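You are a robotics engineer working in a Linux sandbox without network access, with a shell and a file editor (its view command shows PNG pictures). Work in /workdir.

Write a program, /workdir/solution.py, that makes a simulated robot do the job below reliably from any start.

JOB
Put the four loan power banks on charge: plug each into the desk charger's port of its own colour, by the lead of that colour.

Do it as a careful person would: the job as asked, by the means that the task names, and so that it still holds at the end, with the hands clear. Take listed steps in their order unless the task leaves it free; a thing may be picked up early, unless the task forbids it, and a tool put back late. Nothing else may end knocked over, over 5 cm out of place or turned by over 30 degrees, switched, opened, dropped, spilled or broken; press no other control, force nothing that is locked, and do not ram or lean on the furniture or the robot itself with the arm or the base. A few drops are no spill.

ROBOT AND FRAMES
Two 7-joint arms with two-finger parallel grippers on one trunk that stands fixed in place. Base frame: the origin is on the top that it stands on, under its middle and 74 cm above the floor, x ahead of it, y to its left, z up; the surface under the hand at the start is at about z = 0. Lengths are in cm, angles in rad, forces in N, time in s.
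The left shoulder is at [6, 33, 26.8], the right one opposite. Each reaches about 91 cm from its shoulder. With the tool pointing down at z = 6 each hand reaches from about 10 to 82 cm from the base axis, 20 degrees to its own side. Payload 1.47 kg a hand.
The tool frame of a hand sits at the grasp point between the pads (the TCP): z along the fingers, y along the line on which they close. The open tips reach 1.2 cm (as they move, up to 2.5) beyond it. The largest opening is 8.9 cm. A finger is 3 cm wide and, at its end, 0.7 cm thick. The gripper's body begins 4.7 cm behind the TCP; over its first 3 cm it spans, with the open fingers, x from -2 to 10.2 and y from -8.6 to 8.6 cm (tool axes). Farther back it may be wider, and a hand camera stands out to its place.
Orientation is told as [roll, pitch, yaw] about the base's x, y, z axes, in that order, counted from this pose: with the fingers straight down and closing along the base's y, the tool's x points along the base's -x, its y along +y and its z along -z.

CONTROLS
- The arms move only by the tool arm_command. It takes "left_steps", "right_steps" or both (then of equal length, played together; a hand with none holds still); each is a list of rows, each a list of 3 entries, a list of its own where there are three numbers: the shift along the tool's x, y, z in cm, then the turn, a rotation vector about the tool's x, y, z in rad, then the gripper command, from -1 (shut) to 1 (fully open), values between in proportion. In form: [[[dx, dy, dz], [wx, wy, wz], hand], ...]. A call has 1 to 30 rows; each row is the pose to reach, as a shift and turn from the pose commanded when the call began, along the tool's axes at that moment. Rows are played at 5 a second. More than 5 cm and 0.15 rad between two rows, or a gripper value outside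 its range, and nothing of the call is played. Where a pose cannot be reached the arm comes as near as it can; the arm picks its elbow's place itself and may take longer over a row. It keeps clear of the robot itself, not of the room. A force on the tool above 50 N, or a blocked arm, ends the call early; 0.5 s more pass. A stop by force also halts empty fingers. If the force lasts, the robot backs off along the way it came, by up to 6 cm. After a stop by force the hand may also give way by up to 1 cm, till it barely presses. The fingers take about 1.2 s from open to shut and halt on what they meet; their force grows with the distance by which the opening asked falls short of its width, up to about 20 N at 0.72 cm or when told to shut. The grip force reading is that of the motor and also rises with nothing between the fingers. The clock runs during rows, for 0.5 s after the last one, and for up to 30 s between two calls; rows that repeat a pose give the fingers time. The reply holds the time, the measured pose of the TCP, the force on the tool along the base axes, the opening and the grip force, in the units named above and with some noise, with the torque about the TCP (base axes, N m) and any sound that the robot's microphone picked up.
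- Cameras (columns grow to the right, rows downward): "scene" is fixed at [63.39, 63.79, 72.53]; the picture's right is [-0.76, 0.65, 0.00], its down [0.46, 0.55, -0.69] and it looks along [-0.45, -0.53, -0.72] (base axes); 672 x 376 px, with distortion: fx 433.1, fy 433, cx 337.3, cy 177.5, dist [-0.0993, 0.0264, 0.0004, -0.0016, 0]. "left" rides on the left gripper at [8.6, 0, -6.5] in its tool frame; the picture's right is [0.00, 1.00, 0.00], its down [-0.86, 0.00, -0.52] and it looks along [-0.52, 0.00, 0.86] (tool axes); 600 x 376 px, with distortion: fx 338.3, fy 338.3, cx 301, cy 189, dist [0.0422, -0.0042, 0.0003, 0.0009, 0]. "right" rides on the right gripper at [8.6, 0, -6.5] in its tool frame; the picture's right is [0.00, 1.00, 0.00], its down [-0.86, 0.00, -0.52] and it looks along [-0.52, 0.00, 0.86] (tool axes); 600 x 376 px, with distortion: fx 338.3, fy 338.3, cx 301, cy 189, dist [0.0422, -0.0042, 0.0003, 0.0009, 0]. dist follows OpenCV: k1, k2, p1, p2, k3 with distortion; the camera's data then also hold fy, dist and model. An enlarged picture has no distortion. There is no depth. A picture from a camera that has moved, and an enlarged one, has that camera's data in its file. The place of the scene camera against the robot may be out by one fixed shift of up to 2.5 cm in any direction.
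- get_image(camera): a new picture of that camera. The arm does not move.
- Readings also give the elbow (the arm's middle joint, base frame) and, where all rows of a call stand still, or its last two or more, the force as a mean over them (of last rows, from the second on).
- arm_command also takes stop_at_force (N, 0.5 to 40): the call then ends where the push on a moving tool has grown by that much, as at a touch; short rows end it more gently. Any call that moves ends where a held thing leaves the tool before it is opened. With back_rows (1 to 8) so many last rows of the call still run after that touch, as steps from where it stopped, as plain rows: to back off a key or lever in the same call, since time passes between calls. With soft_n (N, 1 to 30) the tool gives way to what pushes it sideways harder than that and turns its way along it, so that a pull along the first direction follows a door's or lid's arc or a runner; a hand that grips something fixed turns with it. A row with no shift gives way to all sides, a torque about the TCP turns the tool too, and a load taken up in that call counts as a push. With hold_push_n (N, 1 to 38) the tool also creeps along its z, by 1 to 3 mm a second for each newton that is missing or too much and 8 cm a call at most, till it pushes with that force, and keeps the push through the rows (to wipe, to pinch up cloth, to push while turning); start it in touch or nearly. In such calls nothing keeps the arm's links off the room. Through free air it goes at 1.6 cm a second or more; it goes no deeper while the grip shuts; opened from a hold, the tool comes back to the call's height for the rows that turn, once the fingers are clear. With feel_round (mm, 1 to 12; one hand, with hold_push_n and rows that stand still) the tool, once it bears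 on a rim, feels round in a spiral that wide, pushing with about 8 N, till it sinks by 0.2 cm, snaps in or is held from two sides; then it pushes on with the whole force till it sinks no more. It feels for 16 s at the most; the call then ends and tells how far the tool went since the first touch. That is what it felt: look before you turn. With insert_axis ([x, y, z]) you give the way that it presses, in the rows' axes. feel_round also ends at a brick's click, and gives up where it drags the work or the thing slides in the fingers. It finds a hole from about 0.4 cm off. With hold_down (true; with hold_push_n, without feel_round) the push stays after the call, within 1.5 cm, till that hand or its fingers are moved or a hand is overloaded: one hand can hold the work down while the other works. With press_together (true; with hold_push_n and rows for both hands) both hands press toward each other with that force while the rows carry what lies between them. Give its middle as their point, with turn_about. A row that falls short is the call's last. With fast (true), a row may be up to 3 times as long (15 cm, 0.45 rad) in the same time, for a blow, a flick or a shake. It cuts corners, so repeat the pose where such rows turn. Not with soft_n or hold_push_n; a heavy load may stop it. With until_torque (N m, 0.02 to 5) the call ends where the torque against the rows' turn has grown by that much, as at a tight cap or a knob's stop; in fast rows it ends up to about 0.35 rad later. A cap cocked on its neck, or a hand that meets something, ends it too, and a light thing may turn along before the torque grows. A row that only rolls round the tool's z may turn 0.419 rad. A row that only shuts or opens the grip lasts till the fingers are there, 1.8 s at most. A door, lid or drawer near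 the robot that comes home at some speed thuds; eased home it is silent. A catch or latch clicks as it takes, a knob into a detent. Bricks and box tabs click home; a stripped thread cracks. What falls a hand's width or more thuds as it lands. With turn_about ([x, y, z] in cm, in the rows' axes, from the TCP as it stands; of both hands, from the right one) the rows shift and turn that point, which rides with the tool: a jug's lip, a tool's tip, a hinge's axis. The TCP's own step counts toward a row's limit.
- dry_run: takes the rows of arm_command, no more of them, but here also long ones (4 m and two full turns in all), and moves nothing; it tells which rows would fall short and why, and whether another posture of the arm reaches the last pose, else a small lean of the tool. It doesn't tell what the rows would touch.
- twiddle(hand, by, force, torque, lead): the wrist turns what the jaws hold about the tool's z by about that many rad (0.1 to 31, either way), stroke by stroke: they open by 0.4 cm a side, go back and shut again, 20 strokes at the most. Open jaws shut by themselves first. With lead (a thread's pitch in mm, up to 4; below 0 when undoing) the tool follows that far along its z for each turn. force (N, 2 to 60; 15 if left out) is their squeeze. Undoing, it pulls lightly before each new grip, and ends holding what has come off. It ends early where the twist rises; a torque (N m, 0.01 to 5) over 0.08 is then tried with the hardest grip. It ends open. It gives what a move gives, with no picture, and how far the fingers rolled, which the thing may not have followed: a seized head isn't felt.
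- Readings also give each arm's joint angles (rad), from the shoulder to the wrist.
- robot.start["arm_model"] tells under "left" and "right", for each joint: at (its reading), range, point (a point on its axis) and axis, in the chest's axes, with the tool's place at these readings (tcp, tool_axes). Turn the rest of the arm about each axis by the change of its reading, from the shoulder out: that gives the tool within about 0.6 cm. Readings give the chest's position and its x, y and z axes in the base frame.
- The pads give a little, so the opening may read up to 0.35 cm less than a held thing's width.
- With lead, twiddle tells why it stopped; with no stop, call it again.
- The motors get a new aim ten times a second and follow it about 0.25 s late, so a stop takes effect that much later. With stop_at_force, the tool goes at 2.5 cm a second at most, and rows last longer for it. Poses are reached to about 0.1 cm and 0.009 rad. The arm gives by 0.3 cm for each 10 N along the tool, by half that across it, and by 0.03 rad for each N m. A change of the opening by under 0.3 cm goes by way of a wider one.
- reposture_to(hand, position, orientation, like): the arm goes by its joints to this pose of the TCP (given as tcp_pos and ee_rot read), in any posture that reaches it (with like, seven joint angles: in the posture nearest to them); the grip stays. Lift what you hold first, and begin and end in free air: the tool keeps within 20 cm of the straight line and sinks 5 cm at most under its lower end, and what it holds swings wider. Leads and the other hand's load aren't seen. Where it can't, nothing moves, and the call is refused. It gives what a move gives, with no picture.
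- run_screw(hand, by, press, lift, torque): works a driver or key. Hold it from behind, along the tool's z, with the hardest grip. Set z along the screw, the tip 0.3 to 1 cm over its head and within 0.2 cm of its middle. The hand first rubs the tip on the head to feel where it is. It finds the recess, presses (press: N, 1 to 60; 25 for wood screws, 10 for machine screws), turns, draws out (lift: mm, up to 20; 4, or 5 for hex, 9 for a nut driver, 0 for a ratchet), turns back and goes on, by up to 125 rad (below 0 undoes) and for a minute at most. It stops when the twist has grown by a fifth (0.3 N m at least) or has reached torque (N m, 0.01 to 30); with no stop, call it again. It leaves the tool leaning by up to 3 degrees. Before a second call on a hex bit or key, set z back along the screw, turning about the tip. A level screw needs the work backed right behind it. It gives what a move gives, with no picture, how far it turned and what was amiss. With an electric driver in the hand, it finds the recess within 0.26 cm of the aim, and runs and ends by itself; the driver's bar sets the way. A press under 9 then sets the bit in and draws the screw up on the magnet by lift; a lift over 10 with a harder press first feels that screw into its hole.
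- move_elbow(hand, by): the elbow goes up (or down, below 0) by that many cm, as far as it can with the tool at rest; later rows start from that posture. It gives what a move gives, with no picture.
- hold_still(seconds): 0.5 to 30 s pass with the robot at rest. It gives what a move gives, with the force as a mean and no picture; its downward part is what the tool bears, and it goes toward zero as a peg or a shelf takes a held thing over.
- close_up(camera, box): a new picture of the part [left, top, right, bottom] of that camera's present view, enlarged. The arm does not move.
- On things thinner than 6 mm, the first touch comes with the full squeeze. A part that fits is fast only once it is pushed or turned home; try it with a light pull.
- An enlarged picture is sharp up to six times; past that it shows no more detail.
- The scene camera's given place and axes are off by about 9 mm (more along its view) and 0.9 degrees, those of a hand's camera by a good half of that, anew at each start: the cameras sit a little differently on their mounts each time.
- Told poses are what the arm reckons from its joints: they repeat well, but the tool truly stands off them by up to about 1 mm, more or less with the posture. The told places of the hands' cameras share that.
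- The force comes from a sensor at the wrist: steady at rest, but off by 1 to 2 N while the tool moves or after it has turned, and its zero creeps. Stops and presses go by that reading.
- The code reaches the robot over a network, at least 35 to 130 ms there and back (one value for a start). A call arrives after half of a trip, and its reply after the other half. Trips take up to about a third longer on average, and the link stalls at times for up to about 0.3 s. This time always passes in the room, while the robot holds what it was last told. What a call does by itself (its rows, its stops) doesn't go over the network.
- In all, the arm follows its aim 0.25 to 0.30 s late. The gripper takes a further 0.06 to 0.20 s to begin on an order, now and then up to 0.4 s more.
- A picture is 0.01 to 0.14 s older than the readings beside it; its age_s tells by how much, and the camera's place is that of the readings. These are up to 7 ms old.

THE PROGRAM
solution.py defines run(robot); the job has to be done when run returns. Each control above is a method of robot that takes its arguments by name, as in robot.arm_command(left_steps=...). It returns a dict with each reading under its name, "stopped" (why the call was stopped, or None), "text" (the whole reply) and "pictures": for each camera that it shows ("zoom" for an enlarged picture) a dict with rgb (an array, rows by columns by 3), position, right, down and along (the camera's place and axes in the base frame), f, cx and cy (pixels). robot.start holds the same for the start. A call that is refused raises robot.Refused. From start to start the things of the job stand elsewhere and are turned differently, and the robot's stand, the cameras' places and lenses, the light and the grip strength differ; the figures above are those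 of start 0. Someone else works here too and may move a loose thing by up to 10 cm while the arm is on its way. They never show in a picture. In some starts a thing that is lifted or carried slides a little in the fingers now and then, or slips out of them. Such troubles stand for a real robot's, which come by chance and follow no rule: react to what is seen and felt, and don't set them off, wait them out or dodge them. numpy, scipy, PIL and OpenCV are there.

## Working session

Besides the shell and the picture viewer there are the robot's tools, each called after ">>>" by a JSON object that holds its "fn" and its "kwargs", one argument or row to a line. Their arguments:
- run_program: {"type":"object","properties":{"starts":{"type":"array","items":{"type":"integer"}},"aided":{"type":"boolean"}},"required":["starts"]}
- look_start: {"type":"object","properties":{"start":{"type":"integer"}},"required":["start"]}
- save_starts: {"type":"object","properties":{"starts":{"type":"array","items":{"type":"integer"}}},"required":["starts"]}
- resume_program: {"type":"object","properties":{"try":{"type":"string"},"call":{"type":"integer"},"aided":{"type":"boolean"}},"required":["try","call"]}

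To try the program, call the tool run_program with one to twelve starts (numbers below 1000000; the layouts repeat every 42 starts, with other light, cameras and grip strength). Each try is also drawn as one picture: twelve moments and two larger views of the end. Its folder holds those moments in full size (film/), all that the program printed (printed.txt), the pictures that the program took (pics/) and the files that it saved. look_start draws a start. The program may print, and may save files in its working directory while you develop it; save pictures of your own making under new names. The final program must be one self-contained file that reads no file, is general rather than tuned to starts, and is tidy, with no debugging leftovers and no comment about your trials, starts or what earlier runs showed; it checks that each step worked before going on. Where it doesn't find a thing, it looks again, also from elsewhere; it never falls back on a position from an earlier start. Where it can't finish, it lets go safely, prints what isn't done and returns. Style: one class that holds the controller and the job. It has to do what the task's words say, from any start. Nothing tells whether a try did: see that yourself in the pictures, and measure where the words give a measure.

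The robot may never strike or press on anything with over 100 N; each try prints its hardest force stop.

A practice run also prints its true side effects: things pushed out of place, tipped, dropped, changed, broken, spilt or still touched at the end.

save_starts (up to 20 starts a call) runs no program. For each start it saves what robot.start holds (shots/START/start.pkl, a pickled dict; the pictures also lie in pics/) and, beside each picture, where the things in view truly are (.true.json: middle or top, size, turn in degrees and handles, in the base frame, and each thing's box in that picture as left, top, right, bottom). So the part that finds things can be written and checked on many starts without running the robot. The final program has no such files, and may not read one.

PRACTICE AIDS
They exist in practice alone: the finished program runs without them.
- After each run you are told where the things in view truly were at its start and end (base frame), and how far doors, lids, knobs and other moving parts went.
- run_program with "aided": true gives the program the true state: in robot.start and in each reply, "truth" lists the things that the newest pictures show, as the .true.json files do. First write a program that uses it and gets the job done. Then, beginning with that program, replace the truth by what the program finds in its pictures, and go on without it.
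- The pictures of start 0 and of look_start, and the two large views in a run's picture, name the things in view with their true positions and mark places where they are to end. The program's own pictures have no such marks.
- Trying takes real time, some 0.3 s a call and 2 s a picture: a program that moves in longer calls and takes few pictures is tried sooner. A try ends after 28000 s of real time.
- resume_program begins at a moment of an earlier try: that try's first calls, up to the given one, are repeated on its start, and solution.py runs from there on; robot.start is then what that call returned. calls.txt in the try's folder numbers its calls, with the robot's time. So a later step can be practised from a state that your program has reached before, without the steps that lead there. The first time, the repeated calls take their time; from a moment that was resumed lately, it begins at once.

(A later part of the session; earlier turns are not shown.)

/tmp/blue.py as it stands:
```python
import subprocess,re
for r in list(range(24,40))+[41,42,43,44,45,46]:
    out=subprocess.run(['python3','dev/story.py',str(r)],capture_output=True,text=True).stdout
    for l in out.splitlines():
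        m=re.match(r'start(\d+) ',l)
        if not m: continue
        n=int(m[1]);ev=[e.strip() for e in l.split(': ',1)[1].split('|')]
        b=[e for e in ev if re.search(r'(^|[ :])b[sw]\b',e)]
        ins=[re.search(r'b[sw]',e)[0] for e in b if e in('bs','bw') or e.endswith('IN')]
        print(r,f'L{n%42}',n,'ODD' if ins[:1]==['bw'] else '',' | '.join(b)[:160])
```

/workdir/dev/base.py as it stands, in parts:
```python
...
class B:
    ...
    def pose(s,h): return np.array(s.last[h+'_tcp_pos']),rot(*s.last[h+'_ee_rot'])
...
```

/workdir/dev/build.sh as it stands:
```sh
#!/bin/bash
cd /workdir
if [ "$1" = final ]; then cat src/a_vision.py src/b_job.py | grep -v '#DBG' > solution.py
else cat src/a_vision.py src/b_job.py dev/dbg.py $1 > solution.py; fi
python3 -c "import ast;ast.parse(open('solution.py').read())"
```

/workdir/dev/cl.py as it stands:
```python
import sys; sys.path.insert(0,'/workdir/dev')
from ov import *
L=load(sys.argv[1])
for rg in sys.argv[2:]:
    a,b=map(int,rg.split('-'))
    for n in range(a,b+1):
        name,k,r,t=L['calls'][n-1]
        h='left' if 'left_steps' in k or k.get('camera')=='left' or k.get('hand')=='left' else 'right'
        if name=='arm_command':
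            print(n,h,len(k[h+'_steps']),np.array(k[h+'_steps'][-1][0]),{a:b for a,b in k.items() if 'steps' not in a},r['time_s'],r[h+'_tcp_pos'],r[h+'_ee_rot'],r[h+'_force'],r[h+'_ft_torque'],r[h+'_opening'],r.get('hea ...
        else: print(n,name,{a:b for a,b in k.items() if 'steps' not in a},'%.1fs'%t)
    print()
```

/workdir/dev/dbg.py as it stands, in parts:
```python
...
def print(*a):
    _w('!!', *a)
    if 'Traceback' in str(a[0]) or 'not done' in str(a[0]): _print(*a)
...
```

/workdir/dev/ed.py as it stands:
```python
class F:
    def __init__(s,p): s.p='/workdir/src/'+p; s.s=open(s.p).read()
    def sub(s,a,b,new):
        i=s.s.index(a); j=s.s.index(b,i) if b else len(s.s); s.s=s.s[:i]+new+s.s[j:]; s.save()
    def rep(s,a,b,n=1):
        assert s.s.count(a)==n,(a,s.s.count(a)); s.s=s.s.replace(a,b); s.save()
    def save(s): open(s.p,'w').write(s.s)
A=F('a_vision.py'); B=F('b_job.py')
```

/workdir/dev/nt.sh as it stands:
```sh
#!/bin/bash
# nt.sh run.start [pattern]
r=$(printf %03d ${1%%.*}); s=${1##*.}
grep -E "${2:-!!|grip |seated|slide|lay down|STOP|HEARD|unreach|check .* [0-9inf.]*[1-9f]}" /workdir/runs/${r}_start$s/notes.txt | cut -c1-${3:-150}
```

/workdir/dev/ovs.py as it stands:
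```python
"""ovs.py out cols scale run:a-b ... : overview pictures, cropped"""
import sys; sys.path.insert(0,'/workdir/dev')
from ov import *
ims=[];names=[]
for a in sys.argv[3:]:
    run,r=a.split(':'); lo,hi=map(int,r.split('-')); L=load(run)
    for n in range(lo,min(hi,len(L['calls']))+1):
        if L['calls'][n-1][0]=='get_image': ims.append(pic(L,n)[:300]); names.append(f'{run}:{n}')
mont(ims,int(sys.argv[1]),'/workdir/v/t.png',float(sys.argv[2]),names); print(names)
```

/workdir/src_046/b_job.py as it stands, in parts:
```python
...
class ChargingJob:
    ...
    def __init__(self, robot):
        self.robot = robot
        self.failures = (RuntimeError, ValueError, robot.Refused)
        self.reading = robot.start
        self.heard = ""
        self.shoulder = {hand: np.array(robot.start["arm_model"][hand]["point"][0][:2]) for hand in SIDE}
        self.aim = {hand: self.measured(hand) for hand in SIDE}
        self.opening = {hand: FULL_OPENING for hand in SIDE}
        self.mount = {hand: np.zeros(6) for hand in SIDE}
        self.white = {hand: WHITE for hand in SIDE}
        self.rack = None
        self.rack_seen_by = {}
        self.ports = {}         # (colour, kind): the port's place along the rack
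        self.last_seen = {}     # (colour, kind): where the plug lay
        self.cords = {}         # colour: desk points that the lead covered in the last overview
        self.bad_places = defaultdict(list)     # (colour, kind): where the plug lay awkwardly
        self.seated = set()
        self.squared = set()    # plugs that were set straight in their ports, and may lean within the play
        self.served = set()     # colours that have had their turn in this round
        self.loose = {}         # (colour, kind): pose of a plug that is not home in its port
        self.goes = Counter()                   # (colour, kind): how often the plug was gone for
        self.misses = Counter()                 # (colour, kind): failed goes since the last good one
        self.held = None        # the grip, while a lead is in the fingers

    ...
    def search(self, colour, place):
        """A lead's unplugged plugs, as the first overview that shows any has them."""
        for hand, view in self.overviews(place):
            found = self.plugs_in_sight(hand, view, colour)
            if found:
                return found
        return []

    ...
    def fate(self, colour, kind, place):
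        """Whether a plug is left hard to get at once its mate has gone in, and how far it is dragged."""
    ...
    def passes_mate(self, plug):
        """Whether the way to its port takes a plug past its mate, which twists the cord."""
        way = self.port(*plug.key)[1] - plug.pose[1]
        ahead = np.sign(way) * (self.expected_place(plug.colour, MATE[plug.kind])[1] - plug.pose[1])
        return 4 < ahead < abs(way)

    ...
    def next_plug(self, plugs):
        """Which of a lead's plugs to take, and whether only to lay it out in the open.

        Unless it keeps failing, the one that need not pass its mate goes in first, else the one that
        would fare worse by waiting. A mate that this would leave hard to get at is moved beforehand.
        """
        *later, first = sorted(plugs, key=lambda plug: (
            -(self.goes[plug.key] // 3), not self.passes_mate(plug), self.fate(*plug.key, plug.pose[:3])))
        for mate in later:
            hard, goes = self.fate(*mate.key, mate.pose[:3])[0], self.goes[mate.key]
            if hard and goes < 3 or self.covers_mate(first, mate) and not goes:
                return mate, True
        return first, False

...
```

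```bash
cd /workdir && cat dev/story.py; ls runs | sed 's/_.*//' | sort | uniq -c | tr '\n' ' '; python3 dev/story.py 44 | head -3
```

```text
import sys,re,glob
for run in sys.argv[1:]:
    a=run.split('.')
    for d in sorted(glob.glob(f'/workdir/runs/{int(a[0]):03d}_'+('start'+a[1] if len(a)>1 else '*'))):
        out=[];hov='';ins='';pk=''
        for l in open(d+'/notes.txt'):
            m=re.match(r'\[(\d+) (\d+)s\] (.*)',l)
            if not m: continue
            n,t,s=m.groups(); w=s.replace('[',' ').replace(']',' ').split()
            if w[0]=='hover': hov='%s%s %s x%.1f%s'%(w[1][0],w[2][0],w[3][0].upper(),float(w[10]),' lean%.2f'%float(w[7]) if abs(float(w[7]))>0.01 else '')
            elif w[0]=='inspect': ins=('' if abs(float(w[6]))<0.15 and float(w[5])<0.7 else ' r%.2f z%.1f'%(float(w[6]),float(w[5])))+(' m'+w[9] if float(w[9])>0.04 else '')
            elif w[0]=='picked': pk=' o'+w[8]+(' h%.2f'%float(w[4]) if float(w[4])>0.12 else '')
            elif w[0]=='seated':
                pr=re.search(r'\(.*?\)',s).group(); out.append((f'{n}:{hov}{ins}{pk} IN' if ins or 'x0' not in hov else f'{w[1][0]}{w[2][0]}')+('' if pr=='(0, 0.07)' else pr)); ins=pk=''
            elif s.startswith('lay down'): out.append(f'{n}:{hov}{ins}{pk} LAY'); ins=pk=''
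            elif s.startswith('slide'): out.append(f'{n}:slide {w[2][0]}{w[3][0]}')
            elif w[0]=='tug': out.append(f'{n}:TUG')
            elif s.startswith('hand over'): pk+=' HAND'+w[7]
            elif w[0] in('!!','HEARD','STOP') and 'all four' not in s: out.append(f'{n}:{hov if pk or ins else ""}{ins}{pk} <{s[3:75]}>'); ins=pk=''
        print(d[-11:],t+'s:',' | '.join(out))
      1 002       1 005       1 006       1 007       1 008       1 009       1 010       1 011       1 012       1 013       4 014       1 015       8 016      12 017       1 018       6 019       2 020      12 021      12 022      12 023      12 024       8 025      12 026      12 027      12 037      12 038      12 039      12 040      12 041       8 042      10 043      12 044      10 045      12 046      12 047      12 048 044_start13 356s: rw | rs | ys | yw | gw | 223:gs R x0.8 r-0.18 z0.2 o1.24 IN | bs | bw
start150223 544s: rw | 103:rs L x2.1 o1.25 LAY | rs | ys | yw | 220:gs R x0.8 o1.29 LAY | gw | 279:gs R x0.8 r-0.16 z0.2 o1.25 IN | 305:bw L x0.8 o1.58 LAY | 332:bw L x0.8 o1.58 LAY | 365:bs L x0.8 r-0.17 z0.3 o1.25 IN | bw
044_start29 498s: 71:rw L x0.8 o1.59 LAY | 80:slide rs | rs | rw | 149:slide yw | yw | ys | 234:gs R x0.8 o1.26 LAY | gw | 293:gs R x0.8 r-0.20 z0.3 o1.29 IN | 319:bw L x0.8 o1.59 LAY | bs | bw
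```

```bash
cd /workdir && sed -i "s/m=re.match(r'start(\\\\d+) ',l)/m=re.search(r'start(\\\\d+) ',l)/; s/range(24,40)/range(21,40)/" /tmp/blue.py && python3 /tmp/blue.py > /tmp/blue.txt; wc -l /tmp/blue.txt; grep ' L32 ' /tmp/blue.txt; echo; grep ODD /tmp/blue.txt
```

```text
168 /tmp/blue.txt
22 L32 74 ODD 272:bw L x0.8 o1.59 LAY | 299:bs L x-1.4 r0.18 z0.4 o1.28 LAY | bw | 350:bs L x-1.4 o1.4 LAY | bs
38 L32 326 ODD 278:bw L x0.8 o1.59 LAY | bw | bs
41 L32 123512 ODD 269:bw L x0.8 o1.6 LAY | bw | 328:bs L x0.8 lean-0.04 r-0.38 z0.4 o1.29 IN

21 L10 10 ODD 309:bs L x0.8 lean0.08 r0.37 z0.5 o1.27 LAY | bw | bs
21 L13 13 ODD 273:bw L x0.8 o1.6 LAY | bw | 333:bs L x2.1 o1.31 h0.20 LAY | 364:bs R x0.8 r0.26 z0.3 o1.28 IN
21 L14 14 ODD 298:bw L x0.8 o1.61 LAY | bw | bs
21 L15 15 ODD bw | bs
21 L2 2 ODD 294:bs L x0.8 o1.28 LAY | bw | 344:bs L x-6.3 o0.27 h0.25 LAY | 375:bs R x0.8 r0.36 z0.3 o1.24 IN
21 L22 22 ODD bw | 366:bs L x0.8 r-0.15 z0.4 o1.29 IN
21 L24 24 ODD 324:bs L x0.8 o1.29 LAY | bw | 385:bs L x0.8 lean0.02 r0.26 z0.3 o1.29 <blue lead: the plug sits badly in the fingers> | 387:bs L x0.8 lean0.02 LAY | 418:bs R x
21 L31 31 ODD 303:bs L x0.8 lean0.09 r0.28 z0.5 o1.27 LAY | bw | 359:bs L x-1.4 o1.27 LAY | 394:bs R x0.8 o1.25 <blue lead: the plug sits badly in the fingers> | 396:bs R x0.
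21 L35 35 ODD 268:bs L x0.8 o1.23 LAY | 287:bw L x2.0 r1.46 z0.5 m0.075 <blue lead: the plug does not lie as it was seen> | 303:bw L x2.0 r1.45 z0.4 m0.074 <blue lead: the pl
21 L39 39 ODD 239:bs L x0.8 o1.27 LAY | bw | bs
21 L4 4 ODD 246:bs L x0.8 lean0.06 r0.33 z0.4 o1.28 LAY | 273:bw L x0.8 o1.59 LAY | bw | 338:bs L x0.8 o1.28 <blue lead: the plug sits badly in the fingers> | 340:bs L x0.8
21 L5 5 ODD 276:bw L x0.8 o1.6 LAY | bw | 332:bs L x-1.4 r-0.18 z0.3 o1.28 LAY | bs
22 L6 48 ODD 241:bs L x0.8 lean0.07 r0.32 z0.4 o1.28 LAY | bw | bs
22 L12 54 ODD 300:bs L x0.8 r-0.17 z0.4 o1.28 LAY | bw | bs
22 L17 59 ODD 251:bs L x0.8 o1.28 LAY | bw | bs
22 L19 61 ODD 249:bs L x0.8 o1.29 LAY | bw | 305:bs L x-1.4 lean-0.16 r-0.38 z0.6 o1.29 LAY | 337:bs R x0.8 r-0.20 z0.3 o1.29 IN | 369:bs R x0.8 o1.29 <RD pop> | 372:bs R x0.
22 L20 62 ODD 260:bw L x0.8 o1.61 LAY | bw | 318:bs L x0.8 r-0.18 z0.4 o1.23 IN
22 L23 65 ODD 269:bw L x0.8 o1.61 LAY | bw | 330:bs L x0.8 r-0.15 z0.3 o1.25 IN
22 L25 67 ODD 243:bs L x0.8 r-0.17 z0.3 o1.27 LAY | bw | bs
22 L26 68 ODD 287:bs L x0.8 o1.28 LAY | bw | 349:bs R x0.8 lean0.05 r0.34 z0.4 o1.28 IN
22 L27 69 ODD 293:bs L x0.8 lean0.07 r0.27 z0.4 o1.29 LAY | bw | bs
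22 L30 72 ODD 276:bs L x0.8 r-0.16 z0.3 o1.29 LAY | bw | 334:bs L x-1.4 lean0.10 r0.31 z0.5 o1.29 LAY | 365:bs R x0.8 r-0.22 z0.5 o1.25 IN | 397:bs R x0.8 o1.29 <RD pop> | bs
22 L32 74 ODD 272:bw L x0.8 o1.59 LAY | 299:bs L x-1.4 r0.18 z0.4 o1.28 LAY | bw | 350:bs L x-1.4 o1.4 LAY | bs
23 L4 4 ODD 245:bw L x0.8 o1.59 LAY | 272:bs L x0.8 o1.25 LAY | bw | bs
23 L19 61 ODD 266:bw L x0.8 o1.6 LAY | 293:bs L x0.8 o1.29 LAY | 320:bw L x2.0 o1.6 LAY | 347:bw L x2.0 o1.6 LAY | 423:bw L x-1.4 o1.6 h0.41 LAY | bw | 480:bs L x-1.4 r0.04 z
23 L34 76 ODD 320:bw L x0.8 o1.6 LAY | 347:bs L x0.8 r-0.21 z0.4 o1.27 LAY | bw | 409:bs L x0.8 r-0.25 z0.5 o1.24 IN
23 L0 84 ODD 265:bw L x0.8 o1.6 LAY | bw | 319:bs L x-1.4 o1.24 LAY | bs
25 L10 136 ODD 304:bw L x0.8 o1.6 LAY | 333:bs L x0.8 o1.27 <attempt blue failed: X-DROP 12/12> | bw | bs
25 L15 141 ODD 455:bs R x0.8 r0.23 z0.2 o1.28 <attempt blue failed: X-DROP 7/11> | 472:bw L x0.8 r-0.17 z0.4 <X-SLIDE 0.10 0.0> | bw | 502:bs R x0.8 lean0.04 r0.26 z0.4 <X-SLI
38 L32 326 ODD 278:bw L x0.8 o1.59 LAY | bw | bs
41 L32 123512 ODD 269:bw L x0.8 o1.6 LAY | bw | 328:bs L x0.8 lean-0.04 r-0.38 z0.4 o1.29 IN
```

```bash
cd /workdir && PYTHONPATH=dev python3 - <<'E'
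from ed import *
B.rep('''        self.seated = set()
''','''        self.following = set()  # plugs that have lain behind their mates on the way to the ports
        self.seated = set()
''')
B.rep('''        *later, first = sorted(plugs, key=lambda plug: (
            -(self.goes[plug.key] // 3), not self.passes_mate(plug), self.fate(*plug.key, plug.pose[:3])))
''','''        self.following.update(plug.key for plug in plugs if self.passes_mate(plug))
        *later, first = sorted(plugs, key=lambda plug: (
            -(self.goes[plug.key] // 3), not self.passes_mate(plug), plug.key not in self.following,
            self.fate(*plug.key, plug.pose[:3])))
''')
E
dev/build.sh && python3 dev/lint.py; python3 - <<'E'
import random,glob,re
used={int(re.search(r'start(\d+)',d)[1]) for d in glob.glob('/workdir/runs/*start*')}
random.seed(4900)
def pick(L):
    while True:
        n=random.randrange(1000,23000)*42+L
        if n not in used and not 700000<=n<700020: return n
print([pick(L) for L in (32,32,32,32,4,13,19,20,5,14,34,0)])
E
```

```text
unused top ['run']
unused methods ['__init__']
unused attrs []
unknown self set()
unused methods ['__init__', '__getattr__']
unused attrs []
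unknown self set()
run undefined {'tweak'}
recover undefined {'reason'}
managed undefined {'reason'}
long [(1043, 127), (1167, 206), (1206, 117), (1427, 195), (1452, 139), (1457, 144), (1478, 120), (1629, 147), (1633, 181), (1645, 182)]
[388616, 499874, 740912, 860990, 810982, 568441, 178393, 267812, 195053, 278096, 827602, 229866]
```

>>> {"fn": "run_program", "kwargs": {
  "starts": [388616,499874,740912,860990,810982,568441,178393,267812,195053,278096,827602,229866]
}}

```text
start 388616: the program ran to its end; ended at 468 s after 361 calls; force stops 0; side effects: none; picture: runs/049_start388616/film.png
truly, at the start (base frame, cm): blue charging lead middle [27.6, 53.0, 0.2]; wide blue plug middle [38.6, 48.3, 0.5], turned -128.0 degrees; small blue plug middle [34.8, 43.7, 0.4], turned -128.0 degrees; red charging lead middle [15.7, 9.2, 0.3]; wide red plug middle [17.6, 21.0, 0.5], turned -24.0 degrees; small red plug middle [23.1, 18.5, 0.4], turned -23.0 degrees; yellow charging lead middle [14.3, 7.3, 0.3]; wide yellow plug middle [21.7, -2.4, 0.5], turned -160.0 degrees; small yellow plug middle [15.5, -4.0, 0.4], turned -154.0 degrees; green charging lead middle [41.6, -42.9, 0.2]; wide green plug middle [50.9, -35.3, 0.5], turned -65.0 degrees; small green plug middle [53.3, -40.9, 0.4], turned -65.0 degrees
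truly, at the end (base frame, cm): blue charging lead middle [30.3, -5.1, 1.8]; wide blue plug middle [41.8, -0.1, 4.2], turned -90.0 degrees; small blue plug middle [41.6, -9.5, 4.2], turned -90.0 degrees; red charging lead middle [35.3, 15.8, 2.2]; wide red plug middle [41.8, 6.7, 4.2], turned -90.0 degrees; small red plug middle [41.6, 28.5, 4.2], turned -90.0 degrees; yellow charging lead middle [32.1, 12.7, 2.6]; wide yellow plug middle [41.8, 10.1, 4.2], turned -90.0 degrees; small yellow plug middle [41.6, 19.5, 4.2], turned -90.0 degrees; green charging lead middle [30.7, -7.4, 1.7]; wide green plug middle [41.8, 3.3, 4.2], turned -90.0 degrees; small green plug middle [41.6, -18.5, 4.2], turned -90.0 degrees
seated 8 real 721 cpu 20

start 499874: the program ran to its end; ended at 443 s after 360 calls; force stops 0; side effects: none; picture: runs/049_start499874/film.png
truly, at the start (base frame, cm): blue charging lead middle [27.6, 53.0, 0.2]; wide blue plug middle [38.6, 48.3, 0.5], turned -128.0 degrees; small blue plug middle [34.8, 43.7, 0.4], turned -128.0 degrees; red charging lead middle [15.7, 9.2, 0.3]; wide red plug middle [17.6, 21.0, 0.5], turned -24.0 degrees; small red plug middle [23.1, 18.5, 0.4], turned -23.0 degrees; yellow charging lead middle [14.3, 7.3, 0.3]; wide yellow plug middle [21.7, -2.4, 0.5], turned -160.0 degrees; small yellow plug middle [15.5, -4.0, 0.4], turned -154.0 degrees; green charging lead middle [41.7, -42.9, 0.2]; wide green plug middle [50.9, -35.3, 0.5], turned -65.0 degrees; small green plug middle [53.3, -40.8, 0.4], turned -65.0 degrees
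truly, at the end (base frame, cm): blue charging lead middle [30.3, -5.0, 1.8]; wide blue plug middle [41.8, -0.1, 4.2], turned -90.0 degrees; small blue plug middle [41.6, -9.5, 4.2], turned -90.0 degrees; red charging lead middle [35.3, 15.9, 2.2]; wide red plug middle [41.8, 6.7, 4.2], turned -90.0 degrees; small red plug middle [41.6, 28.5, 4.2], turned -90.0 degrees; yellow charging lead middle [32.0, 13.2, 2.5]; wide yellow plug middle [41.8, 10.1, 4.2], turned -90.0 degrees; small yellow plug middle [41.6, 19.5, 4.2], turned -90.0 degrees; green charging lead middle [30.7, -7.4, 1.6]; wide green plug middle [41.8, 3.3, 4.2], turned -90.0 degrees; small green plug middle [41.6, -18.5, 4.1], turned -90.0 degrees
seated 8 real 722 cpu 20

start 740912: the program ran to its end; ended at 447 s after 356 calls; force stops 0; side effects: none; picture: runs/049_start740912/film.png
truly, at the start (base frame, cm): blue charging lead middle [27.6, 53.0, 0.2]; wide blue plug middle [38.6, 48.3, 0.5], turned -128.0 degrees; small blue plug middle [34.8, 43.7, 0.4], turned -128.0 degrees; red charging lead middle [15.7, 9.2, 0.3]; wide red plug middle [17.6, 21.0, 0.5], turned -24.0 degrees; small red plug middle [23.1, 18.5, 0.4], turned -23.0 degrees; yellow charging lead middle [14.3, 7.3, 0.3]; wide yellow plug middle [21.7, -2.4, 0.5], turned -160.0 degrees; small yellow plug middle [15.5, -4.0, 0.4], turned -154.0 degrees; green charging lead middle [41.7, -42.9, 0.2]; wide green plug middle [50.9, -35.3, 0.5], turned -65.0 degrees; small green plug middle [53.3, -40.8, 0.4], turned -65.0 degrees
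truly, at the end (base frame, cm): blue charging lead middle [30.3, -5.1, 1.8]; wide blue plug middle [41.8, -0.1, 4.2], turned -90.0 degrees; small blue plug middle [41.6, -9.5, 4.2], turned -90.0 degrees; red charging lead middle [35.2, 15.8, 2.2]; wide red plug middle [41.8, 6.7, 4.2], turned -90.0 degrees; small red plug middle [41.6, 28.5, 4.2], turned -90.0 degrees; yellow charging lead middle [32.1, 12.6, 2.6]; wide yellow plug middle [41.8, 10.1, 4.2], turned -90.0 degrees; small yellow plug middle [41.6, 19.5, 4.2], turned -90.0 degrees; green charging lead middle [30.7, -7.4, 1.7]; wide green plug middle [41.8, 3.3, 4.2], turned -90.0 degrees; small green plug middle [41.6, -18.5, 4.2], turned -90.0 degrees
seated 8 real 690 cpu 19

start 860990: the program ran to its end; ended at 432 s after 359 calls; force stops 0; side effects: none; picture: runs/049_start860990/film.png
truly, at the start (base frame, cm): blue charging lead middle [27.6, 53.0, 0.2]; wide blue plug middle [38.6, 48.3, 0.5], turned -128.0 degrees; small blue plug middle [34.8, 43.7, 0.4], turned -128.0 degrees; red charging lead middle [15.7, 9.2, 0.3]; wide red plug middle [17.6, 21.0, 0.5], turned -24.0 degrees; small red plug middle [23.1, 18.5, 0.4], turned -23.0 degrees; yellow charging lead middle [14.3, 7.3, 0.3]; wide yellow plug middle [21.7, -2.4, 0.5], turned -160.0 degrees; small yellow plug middle [15.5, -4.0, 0.4], turned -154.0 degrees; green charging lead middle [41.6, -42.9, 0.2]; wide green plug middle [50.9, -35.3, 0.5], turned -65.0 degrees; small green plug middle [53.3, -40.9, 0.4], turned -65.0 degrees
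truly, at the end (base frame, cm): blue charging lead middle [30.3, -5.1, 1.8]; wide blue plug middle [41.8, -0.1, 4.2], turned -90.0 degrees; small blue plug middle [41.6, -9.5, 4.2], turned -90.0 degrees; red charging lead middle [35.3, 15.9, 2.1]; wide red plug middle [41.8, 6.7, 4.2], turned -90.0 degrees; small red plug middle [41.6, 28.5, 4.2], turned -90.0 degrees; yellow charging lead middle [32.0, 13.0, 2.5]; wide yellow plug middle [41.8, 10.1, 4.2], turned -90.0 degrees; small yellow plug middle [41.6, 19.5, 4.2], turned -90.0 degrees; green charging lead middle [30.7, -7.5, 1.7]; wide green plug middle [41.8, 3.3, 4.2], turned -90.0 degrees; small green plug middle [41.6, -18.5, 4.2], turned -90.0 degrees
seated 8 real 692 cpu 20

start 810982: the program ran to its end; ended at 475 s after 367 calls; force stops 0; side effects: none; picture: runs/049_start810982/film.png
truly, at the start (base frame, cm): blue charging lead middle [31.7, 45.3, 0.2]; wide blue plug middle [42.7, 40.4, 0.5], turned -128.0 degrees; small blue plug middle [38.8, 35.8, 0.4], turned -128.0 degrees; red charging lead middle [34.1, -6.4, 0.2]; wide red plug middle [30.2, 1.8, 0.5], turned 37.0 degrees; small red plug middle [35.1, 5.3, 0.4], turned 37.0 degrees; yellow charging lead middle [33.2, -18.5, 0.2]; wide yellow plug middle [32.8, -30.5, 0.5], turned 163.0 degrees; small yellow plug middle [27.1, -28.6, 0.4], turned 163.0 degrees; green charging lead middle [25.7, -36.5, 0.2]; wide green plug middle [38.5, -36.1, 0.5], turned -122.0 degrees; small green plug middle [35.2, -41.2, 0.4], turned -122.0 degrees
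truly, at the end (base frame, cm): blue charging lead middle [30.3, -15.1, 1.9]; wide blue plug middle [41.8, -10.1, 4.2], turned -90.0 degrees; small blue plug middle [41.6, -19.5, 4.2], turned -90.0 degrees; red charging lead middle [38.5, 4.2, 2.0]; wide red plug middle [41.8, -3.3, 4.2], turned -90.0 degrees; small red plug middle [41.6, 18.5, 4.2], turned -90.0 degrees; yellow charging lead middle [32.1, 4.8, 2.0]; wide yellow plug middle [41.8, 0.1, 4.2], turned -90.0 degrees; small yellow plug middle [41.6, 9.5, 4.2], turned -90.0 degrees; green charging lead middle [30.8, -19.5, 1.7]; wide green plug middle [41.8, -6.7, 4.2], turned -90.0 degrees; small green plug middle [41.6, -28.5, 4.2], turned -90.0 degrees
seated 8 real 744 cpu 18

start 568441: the program ran to its end; ended at 376 s after 336 calls; force stops 0; side effects: none; picture: runs/049_start568441/film.png
truly, at the start (base frame, cm): blue charging lead middle [23.7, 35.2, 0.2]; wide blue plug middle [34.9, 31.0, 0.5], turned -125.0 degrees; small blue plug middle [31.3, 26.2, 0.4], turned -125.0 degrees; red charging lead middle [32.3, -4.7, 0.4]; wide red plug middle [30.5, 8.1, 0.5], turned -3.0 degrees; small red plug middle [36.3, 5.5, 0.5], turned -6.0 degrees; yellow charging lead middle [32.3, -5.4, 0.4]; wide yellow plug middle [35.3, -17.0, 0.5], turned -176.0 degrees; small yellow plug middle [29.1, -16.7, 0.5], turned 177.0 degrees; green charging lead middle [23.5, -48.4, 0.2]; wide green plug middle [35.3, -46.8, 0.5], turned -97.0 degrees; small green plug middle [34.5, -52.7, 0.4], turned -97.0 degrees
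truly, at the end (base frame, cm): blue charging lead middle [30.2, -14.3, 1.8]; wide blue plug middle [41.8, -10.1, 4.2], turned -90.0 degrees; small blue plug middle [41.6, -19.5, 4.2], turned -90.0 degrees; red charging lead middle [34.7, 4.5, 2.4]; wide red plug middle [41.8, -3.3, 4.2], turned -90.0 degrees; small red plug middle [41.6, 18.5, 4.2], turned -90.0 degrees; yellow charging lead middle [31.5, 4.8, 2.4]; wide yellow plug middle [41.8, 0.1, 4.2], turned 90.0 degrees; small yellow plug middle [41.6, 9.5, 4.2], turned -90.0 degrees; green charging lead middle [30.7, -17.5, 1.6]; wide green plug middle [41.8, -6.7, 4.2], turned -90.0 degrees; small green plug middle [41.6, -28.5, 4.2], turned -90.0 degrees
seated 8 real 603 cpu 16

start 178393: the program ran to its end; ended at 414 s after 358 calls; force stops 0; side effects: none; picture: runs/049_start178393/film.png
truly, at the start (base frame, cm): blue charging lead middle [32.1, 57.3, 0.2]; wide blue plug middle [43.8, 54.6, 0.5], turned -118.0 degrees; small blue plug middle [40.9, 49.4, 0.4], turned -118.0 degrees; red charging lead middle [34.1, 19.0, 0.2]; wide red plug middle [31.1, 30.8, 0.5], turned 2.0 degrees; small red plug middle [37.1, 30.3, 0.4], turned -2.0 degrees; yellow charging lead middle [33.6, 7.5, 0.3]; wide yellow plug middle [33.1, -4.2, 0.5], turned 166.0 degrees; small yellow plug middle [27.5, -2.9, 0.4], turned 166.0 degrees; green charging lead middle [35.4, -33.0, 0.2]; wide green plug middle [47.4, -33.5, 0.5], turned -107.0 degrees; small green plug middle [45.5, -39.1, 0.4], turned -107.0 degrees
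truly, at the end (base frame, cm): blue charging lead middle [30.3, -0.1, 1.8]; wide blue plug middle [41.8, 4.9, 4.2], turned -90.0 degrees; small blue plug middle [41.6, -4.5, 4.2], turned -90.0 degrees; red charging lead middle [35.4, 21.5, 2.8]; wide red plug middle [41.8, 11.7, 4.2], turned -90.0 degrees; small red plug middle [41.6, 33.5, 4.2], turned -90.0 degrees; yellow charging lead middle [33.8, 23.5, 2.0]; wide yellow plug middle [41.8, 15.1, 4.2], turned -90.0 degrees; small yellow plug middle [41.6, 24.5, 4.2], turned -90.0 degrees; green charging lead middle [30.7, -2.6, 1.7]; wide green plug middle [41.8, 8.3, 4.2], turned -90.0 degrees; small green plug middle [41.6, -13.5, 4.2], turned -90.0 degrees
seated 8 real 679 cpu 19

start 267812: the program ran to its end; ended at 395 s after 332 calls; force stops 0; side effects: none; picture: runs/049_start267812/film.png
truly, at the start (base frame, cm): blue charging lead middle [21.8, 42.6, 0.2]; wide blue plug middle [33.3, 39.3, 0.5], turned -120.0 degrees; small blue plug middle [30.1, 34.2, 0.4], turned -120.0 degrees; red charging lead middle [31.6, 10.7, 0.2]; wide red plug middle [30.1, 22.6, 0.5], turned -7.0 degrees; small red plug middle [36.0, 21.7, 0.4], turned -7.0 degrees; yellow charging lead middle [28.4, -7.1, 0.2]; wide yellow plug middle [35.6, -16.7, 0.5], turned -157.0 degrees; small yellow plug middle [30.0, -18.8, 0.4], turned -157.0 degrees; green charging lead middle [25.1, -27.9, 0.2]; wide green plug middle [37.5, -28.1, 0.5], turned -123.0 degrees; small green plug middle [34.2, -33.1, 0.4], turned -123.0 degrees
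truly, at the end (base frame, cm): blue charging lead middle [30.2, -9.6, 1.8]; wide blue plug middle [41.8, -5.1, 4.2], turned -90.0 degrees; small blue plug middle [41.6, -14.5, 4.2], turned -90.0 degrees; red charging lead middle [34.0, 10.7, 2.5]; wide red plug middle [41.8, 1.7, 4.2], turned -90.0 degrees; small red plug middle [41.6, 23.5, 4.2], turned -90.0 degrees; yellow charging lead middle [32.5, 11.1, 2.2]; wide yellow plug middle [41.8, 5.1, 4.2], turned -90.0 degrees; small yellow plug middle [41.6, 14.5, 4.2], turned -90.0 degrees; green charging lead middle [30.9, -14.3, 1.6]; wide green plug middle [41.8, -1.7, 4.2], turned -90.0 degrees; small green plug middle [41.6, -23.5, 4.2], turned -90.0 degrees
seated 8 real 616 cpu 15

start 195053: the program ran to its end; ended at 471 s after 363 calls; force stops 0; side effects: none; picture: runs/049_start195053/film.png
truly, at the start (base frame, cm): blue charging lead middle [23.1, 48.6, 0.2]; wide blue plug middle [34.8, 51.1, 0.5], turned -92.0 degrees; small blue plug middle [34.4, 45.1, 0.4], turned -92.0 degrees; red charging lead middle [36.0, 9.4, 0.3]; wide red plug middle [28.9, 20.0, 0.5], turned 20.0 degrees; small red plug middle [34.6, 21.9, 0.4], turned 20.0 degrees; yellow charging lead middle [23.3, 12.5, 0.2]; wide yellow plug middle [26.3, 0.9, 0.5], turned 180.0 degrees; small yellow plug middle [20.3, 1.1, 0.4], turned 180.0 degrees; green charging lead middle [38.1, -33.1, 0.2]; wide green plug middle [48.0, -26.4, 0.5], turned -71.0 degrees; small green plug middle [49.9, -32.1, 0.4], turned -71.0 degrees
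truly, at the end (base frame, cm): blue charging lead middle [30.3, -0.2, 1.8]; wide blue plug middle [41.8, 4.9, 4.2], turned -90.0 degrees; small blue plug middle [41.6, -4.5, 4.2], turned -90.0 degrees; red charging lead middle [36.9, 18.0, 2.1]; wide red plug middle [41.8, 11.7, 4.2], turned -90.0 degrees; small red plug middle [41.6, 33.5, 4.2], turned -90.0 degrees; yellow charging lead middle [32.5, 21.0, 2.1]; wide yellow plug middle [41.8, 15.1, 4.2], turned -90.0 degrees; small yellow plug middle [41.6, 24.5, 4.2], turned -90.0 degrees; green charging lead middle [30.7, -2.5, 1.7]; wide green plug middle [41.8, 8.3, 4.2], turned -90.0 degrees; small green plug middle [41.6, -13.5, 4.2], turned -90.0 degrees
seated 8 real 720 cpu 18

start 278096: the program ran to its end; ended at 432 s after 362 calls; force stops 0; side effects: none; picture: runs/049_start278096/film.png
truly, at the start (base frame, cm): blue charging lead middle [25.3, 35.3, 0.2]; wide blue plug middle [36.9, 32.2, 0.5], turned -120.0 degrees; small blue plug middle [33.8, 27.0, 0.4], turned -120.0 degrees; red charging lead middle [25.9, -1.2, 0.2]; wide red plug middle [27.3, 10.7, 0.5], turned -25.0 degrees; small red plug middle [33.0, 8.4, 0.4], turned -21.0 degrees; yellow charging lead middle [28.5, -1.0, 0.3]; wide yellow plug middle [31.5, -12.7, 0.5], turned 176.0 degrees; small yellow plug middle [25.5, -12.4, 0.5], turned -179.0 degrees; green charging lead middle [20.6, -48.5, 0.2]; wide green plug middle [30.3, -41.4, 0.5], turned -68.0 degrees; small green plug middle [32.3, -47.1, 0.4], turned -68.0 degrees
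truly, at the end (base frame, cm): blue charging lead middle [30.3, -10.1, 1.8]; wide blue plug middle [41.8, -5.1, 4.2], turned -90.0 degrees; small blue plug middle [41.6, -14.5, 4.2], turned -90.0 degrees; red charging lead middle [35.0, 10.0, 1.9]; wide red plug middle [41.8, 1.7, 4.2], turned -90.0 degrees; small red plug middle [41.6, 23.5, 4.2], turned -90.0 degrees; yellow charging lead middle [32.3, 10.0, 2.5]; wide yellow plug middle [41.8, 5.1, 4.2], turned -90.0 degrees; small yellow plug middle [41.6, 14.5, 4.2], turned -90.0 degrees; green charging lead middle [30.7, -12.5, 1.6]; wide green plug middle [41.8, -1.7, 4.2], turned -90.0 degrees; small green plug middle [41.6, -23.5, 4.1], turned -90.0 degrees
seated 8 real 658 cpu 19

start 827602: the program ran to its end; ended at 461 s after 385 calls; force stops 0; side effects: none; picture: runs/049_start827602/film.png
truly, at the start (base frame, cm): blue charging lead middle [41.2, 45.1, 0.2]; wide blue plug middle [52.9, 42.5, 0.5], turned -118.0 degrees; small blue plug middle [50.0, 37.2, 0.4], turned -118.0 degrees; red charging lead middle [33.0, 2.3, 0.2]; wide red plug middle [31.8, 9.4, 0.5], turned 27.0 degrees; small red plug middle [37.2, 12.0, 0.4], turned 27.0 degrees; yellow charging lead middle [25.3, -7.1, 0.2]; wide yellow plug middle [31.2, -17.5, 0.5], turned -165.0 degrees; small yellow plug middle [25.3, -18.9, 0.4], turned -165.0 degrees; green charging lead middle [32.9, -41.3, 0.2]; wide green plug middle [44.3, -37.5, 0.5], turned -87.0 degrees; small green plug middle [44.5, -43.5, 0.4], turned -87.0 degrees
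truly, at the end (base frame, cm): blue charging lead middle [30.3, -10.2, 1.8]; wide blue plug middle [41.8, -5.1, 4.2], turned -90.0 degrees; small blue plug middle [41.6, -14.5, 4.2], turned -90.0 degrees; red charging lead middle [36.3, 10.5, 2.0]; wide red plug middle [41.8, 1.7, 4.2], turned -90.0 degrees; small red plug middle [41.6, 23.5, 4.2], turned -90.0 degrees; yellow charging lead middle [32.5, 11.2, 2.2]; wide yellow plug middle [41.8, 5.1, 4.2], turned -90.0 degrees; small yellow plug middle [41.6, 14.5, 4.2], turned -90.0 degrees; green charging lead middle [30.7, -12.4, 1.6]; wide green plug middle [41.8, -1.7, 4.2], turned -90.0 degrees; small green plug middle [41.6, -23.5, 4.2], turned -90.0 degrees
seated 8 real 710 cpu 20

start 229866: the program ran to its end; ended at 412 s after 354 calls; force stops 1, the hardest at 50 N; side effects: none; picture: runs/049_start229866/film.png
truly, at the start (base frame, cm): blue charging lead middle [25.2, 37.8, 0.2]; wide blue plug middle [36.9, 40.2, 0.5], turned -93.0 degrees; small blue plug middle [36.5, 34.3, 0.4], turned -93.0 degrees; red charging lead middle [26.4, 4.7, 0.3]; wide red plug middle [23.6, 16.1, 0.5], turned 0.0 degrees; yellow charging lead middle [30.4, -1.3, 0.3]; wide yellow plug middle [39.0, -9.3, 0.5], turned -150.0 degrees; small yellow plug middle [34.0, -12.7, 0.4], turned -147.0 degrees; green charging lead middle [24.6, -42.2, 0.2]; wide green plug middle [35.9, -38.3, 0.5], turned -86.0 degrees; small green plug middle [36.2, -44.3, 0.4], turned -86.0 degrees
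truly, at the end (base frame, cm): blue charging lead middle [30.3, -10.1, 1.8]; wide blue plug middle [41.8, -5.1, 4.2], turned -90.0 degrees; small blue plug middle [41.6, -14.5, 4.2], turned -90.0 degrees; red charging lead middle [34.5, 10.0, 2.3]; wide red plug middle [41.8, 1.7, 4.2], turned -90.0 degrees; small red plug middle [41.6, 23.5, 4.2], turned -90.0 degrees; yellow charging lead middle [31.4, 9.2, 2.6]; wide yellow plug middle [41.8, 5.1, 4.2], turned 90.0 degrees; small yellow plug middle [41.6, 14.5, 4.2], turned -90.0 degrees; green charging lead middle [30.7, -12.5, 1.7]; wide green plug middle [41.8, -1.7, 4.2], turned -90.0 degrees; small green plug middle [41.6, -23.5, 4.2], turned -90.0 degrees
seated 8 real 664 cpu 17
```

```bash
cd /workdir && python3 dev/story.py 49; dev/nt.sh 49.229866 'STOP|HEARD|!!' 260; dev/nt.sh 49.278096 'check green small' 200;  dev/nt.sh 49.499874 'check green small' 200
```

```text
start178393 414s: rs | rw | ys | yw | 187:gs R x0.8 o1.25 LAY | gw | 247:gs R x0.8 r-0.18 z0.2 o1.28 IN | 273:bw L x0.8 o1.59 LAY | 306:bs L x0.8 r-0.17 z0.4 o1.28 IN | bw
start195053 471s: rs | 103:rw R x-1.4 o1.6 LAY | rw | ys | yw | 220:gs R x0.8 o1.29 LAY | gw | gs | 311:bs L x0.8 lean0.04 r0.33 z0.4 o1.29 IN | bw
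start229866 412s: rs | rw | ys | 143:slide yw | 148: <P stopped in row 13 (right hand): the force on the tool passed its limit> | 152:slide yw | yw | gw | gs | 266:bw L x0.8 o1.6 LAY | bs | bw
start267812 395s: rs | rw | yw | ys | gw | gs | 246:bs L x0.8 lean0.04 r0.28 z0.4 o1.28 LAY | bs | bw
start278096 432s: rs | rw | ys | yw | 191:gw R x0.8 o1.59 LAY | gw | gs | 274:bw L x0.8 o1.59 LAY | bs | bw
start388616 468s: rs | rw | yw | ys | 193:gs R x0.8 o1.28 LAY | gw | 252:gs R x0.8 r-0.20 z0.3 o1.28 IN | 277:bw L x0.8 o1.6 LAY | bs | bw
start499874 442s: rs | rw | yw | ys | 190:gs R x0.8 r-0.19 z0.4 o1.24 LAY | gw | gs | 275:bw L x0.8 o1.6 LAY | bs | bw
start568441 376s: 73:rw L x0.8 o1.61 LAY | rs | rw | ys | yw | gw | gs | bs | bw
start740912 447s: rs | rw | yw | ys | 188:gs R x0.8 o1.29 LAY | gw | 247:gs R x0.8 r-0.20 z0.3 o1.23 IN | 272:bw L x0.8 o1.61 LAY | bs | bw
start810982 475s: 71:rw L x0.8 o1.6 LAY | rs | rw | yw | 194:ys L x0.8 r-0.17 z0.3 o1.24 IN | gw | gs | 279:bw L x0.8 r-0.15 z0.4 o1.6 LAY | 312:bs L x0.8 r-0.17 z0.3 o1.28 IN | bw
start827602 460s: 71:rw L x0.8 o1.6 LAY | rs | rw | yw | ys | 213:gs R x0.8 o1.27 LAY | gw | 271:gs R x0.8 r-0.19 z0.2 o1.25 IN | 297:bw L x0.8 o1.6 LAY | bs | bw
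start860990 432s: rs | rw | yw | ys | 191:gs R x0.8 o1.24 LAY | gw | gs | 275:bw L x0.8 o1.6 LAY | bs | bw
[148 165s] STOP stopped in row 13 (right hand): the force on the tool passed its limit at 50 N (the readings are from after the stop); the commanded pose is now the measured one
[354 412s] !! all four power banks are on charge
[361 430s] check green small 0.0 [ 0.038 -0.092 -0.094 -0.05  -0.007] 0.017
[361 430s] check green small 0.0 [ 0.038 -0.092 -0.094 -0.05  -0.007] 0.017
[359 440s] check green small 0.0 [ 0.024 -0.043 -0.015 -0.049 -0.015] 0.019
[359 440s] check green small 0.0 [ 0.024 -0.043 -0.015 -0.049 -0.015] 0.019
```

```bash
cd /workdir && python3 dev/cl.py 49.229866 140-160; dev/nt.sh 49.229866 'slide|spot yellow' 200; python3 dev/ovs.py 3 1 49.229866:112-162
```

```text
140 reposture_to {'hand': 'right', 'position': [36.37647032985164, -19.994057259303972, 33.0], 'orientation': [0.0, 0.3999999999999999, 0.0], 'like': [0.4045428464391023, -0.3, -0.0, 2.2, -0.0, 1.2, -2.737049807150691]} 1.5s
141 right 2 [-0.01   0.016  0.007] {} 153.0 [36.38, -20.01, 32.97] [-0.002, 0.399, 0.006] [0.0, -0.2, -0.1] [0.03, 0.0, -0.02] 0.32   0.9s
142 get_image {'camera': 'right'} 0.9s
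143 close_up {'camera': 'right', 'box': [350, 180, 450, 242]} 0.7s
144 reposture_to {'hand': 'right', 'position': [40.583041387244, -8.260818118159001, 16.0], 'orientation': [0.0, 0.0, -0.0008083333161952311], 'like': [0.6209577482637164, -0.3, -0.0, 2.2, -0.0, 1.2, -2.5198265720098814]} 1.8s
145 right 3 [-0.053 -0.006  4.97 ] {} 156.4 [40.57, -8.32, 10.97] [0.005, 0.002, -0.007] [0.0, -0.4, 0.1] [0.06, -0.01, 0.0] 0.32   1.2s
146 right 14 [-0.008  0.008  6.261] {'stop_at_force': 5} 159.8 [40.6, -8.25, 4.75] [0.005, 0.002, -0.007] [0.1, 0.3, 0.3] [-0.04, 0.02, 0.0] 0.32   4.3s
147 right 19 [ 0.004 -0.006  1.756] {'stop_at_force': 2} 162.2 [40.67, -8.22, 4.06] [0.005, 0.002, -0.005] [0.0, 0.0, 0.4] [0.0, 0.01, 0.0] 0.32  stopped in row 9 (right hand): the force on the tool changed 6.4s
148 right 14 [ 3.64  -0.004  0.001] {'hold_push_n': 3, 'stop_at_force': 12} 165.3 [37.86, -8.26, 4.05] [0.005, 0.002, -0.005] [-0.3, 0.1, 0.2] [0.02, -0.01, -0.01] 0.32  stopped in row 13 (right hand): the force on the tool passed 9.9s
149 right 6 [  0.024   0.06  -11.95 ] {} 167.1 [37.83, -8.23, 16.07] [0.002, -0.005, -0.007] [0.0, -0.3, -0.2] [0.05, -0.01, 0.0] 0.32   5.8s
150 reposture_to {'hand': 'right', 'position': [36.37647032985164, -19.994057259303972, 33.0], 'orientation': [0.0, 0.3999999999999999, 0.0], 'like': [0.4045428464391023, -0.3, -0.0, 2.2, -0.0, 1.2, -2.737049807150691]} 1.6s
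151 get_image {'camera': 'right'} 1.3s
152 close_up {'camera': 'right', 'box': [346, 173, 446, 236]} 0.9s
153 reposture_to {'hand': 'right', 'position': [40.3907524227167, -8.510161802425534, 16.0], 'orientation': [0.0, 0.0, -0.0008083333161952311], 'like': [0.6188042304009358, -0.3, -0.0, 2.2, -0.0, 1.2, -2.5219800898726623]} 1.8s
154 right 3 [-0.016  0.025  4.94 ] {} 172.2 [40.42, -8.46, 11.03] [0.002, -0.007, 0.0] [-0.4, -0.3, -0.2] [0.04, -0.06, 0.0] 0.32   1.3s
155 right 15 [ 0.023 -0.019  6.979] {'stop_at_force': 5} 175.8 [40.37, -8.46, 4.08] [0.002, -0.007, 0.0] [0.2, 0.1, 0.3] [-0.01, 0.03, 0.0] 0.32   3.5s
156 right 12 [-0.004 -0.016  1.065] {'stop_at_force': 2} 178.4 [40.42, -8.51, 3.33] [0.008, -0.002, -0.002] [0.1, -0.1, 0.1] [-0.01, 0.03, 0.01] 0.32  stopped in row 10 (right hand): the force on the tool change 3.0s
157 right 14 [ 3.96   0.    -0.003] {'hold_push_n': 3, 'stop_at_force': 12} 181.8 [36.54, -8.45, 3.34] [0.005, -0.002, -0.003] [2.5, -0.6, 4.1] [-0.04, -0.08, 0.01] 0.32   10.0s
158 right 7 [ -0.025   0.063 -12.66 ] {} 183.8 [36.48, -8.45, 15.85] [-0.003, 0.004, -0.004] [0.0, 0.1, -0.6] [-0.01, 0.01, 0.0] 0.32   2.6s
159 reposture_to {'hand': 'right', 'position': [36.37647032985164, -19.994057259303972, 33.0], 'orientation': [0.0, 0.3999999999999999, 0.0], 'like': [0.4045428464391023, -0.3, -0.0, 2.2, -0.0, 1.2, -2.737049807150691]} 1.9s
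160 get_image {'camera': 'right'} 1.7s

[22 20s] spot yellow [38.44  -8.738  0.5  ] wide [38.546 -8.77   0.45   0.     0.    -1.05 ] 0.016
[23 20s] spot yellow [ 33.64  -12.338   0.5  ] small [ 33.708 -12.401   0.4     0.      0.     -0.986] 0.023
[48 46s] spot yellow [38.56  -8.881  0.5  ] wide [38.607 -8.837  0.45   0.     0.    -1.062] 0.017
[49 46s] spot yellow [ 33.64  -12.361   0.5  ] small [ 33.739 -12.491   0.4     0.      0.     -1.002] 0.022
[112 117s] spot yellow [38.68  -8.638  0.5  ] wide [38.714 -8.686  0.45   0.     0.    -1.236] 0.018
[113 117s] spot yellow [ 33.52  -12.118   0.5  ] small [ 33.512 -12.092   0.4     0.      0.     -1.266] 0.023
[143 153s] spot yellow [40.24  -8.127  0.5  ] wide [40.183 -8.26   0.8    1.571  0.    -1.344] 0.025
[143 153s] slide out yellow wide [40.183 -8.26   0.8    1.571  0.    -1.344] right 0.4 0
[152 169s] spot yellow [39.76  -8.528  0.5  ] wide [39.791 -8.51   0.45   0.     0.    -1.44 ] 0.021
[152 169s] slide out yellow wide [39.791 -8.51   0.45   0.     0.    -1.44 ] right 0.6 0
[161 186s] spot yellow [37.96  -9.208  0.5  ] wide [37.984 -9.106  0.45   0.     0.    -1.519] 0.021
['49.229866:142', '49.229866:151', '49.229866:160']
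```

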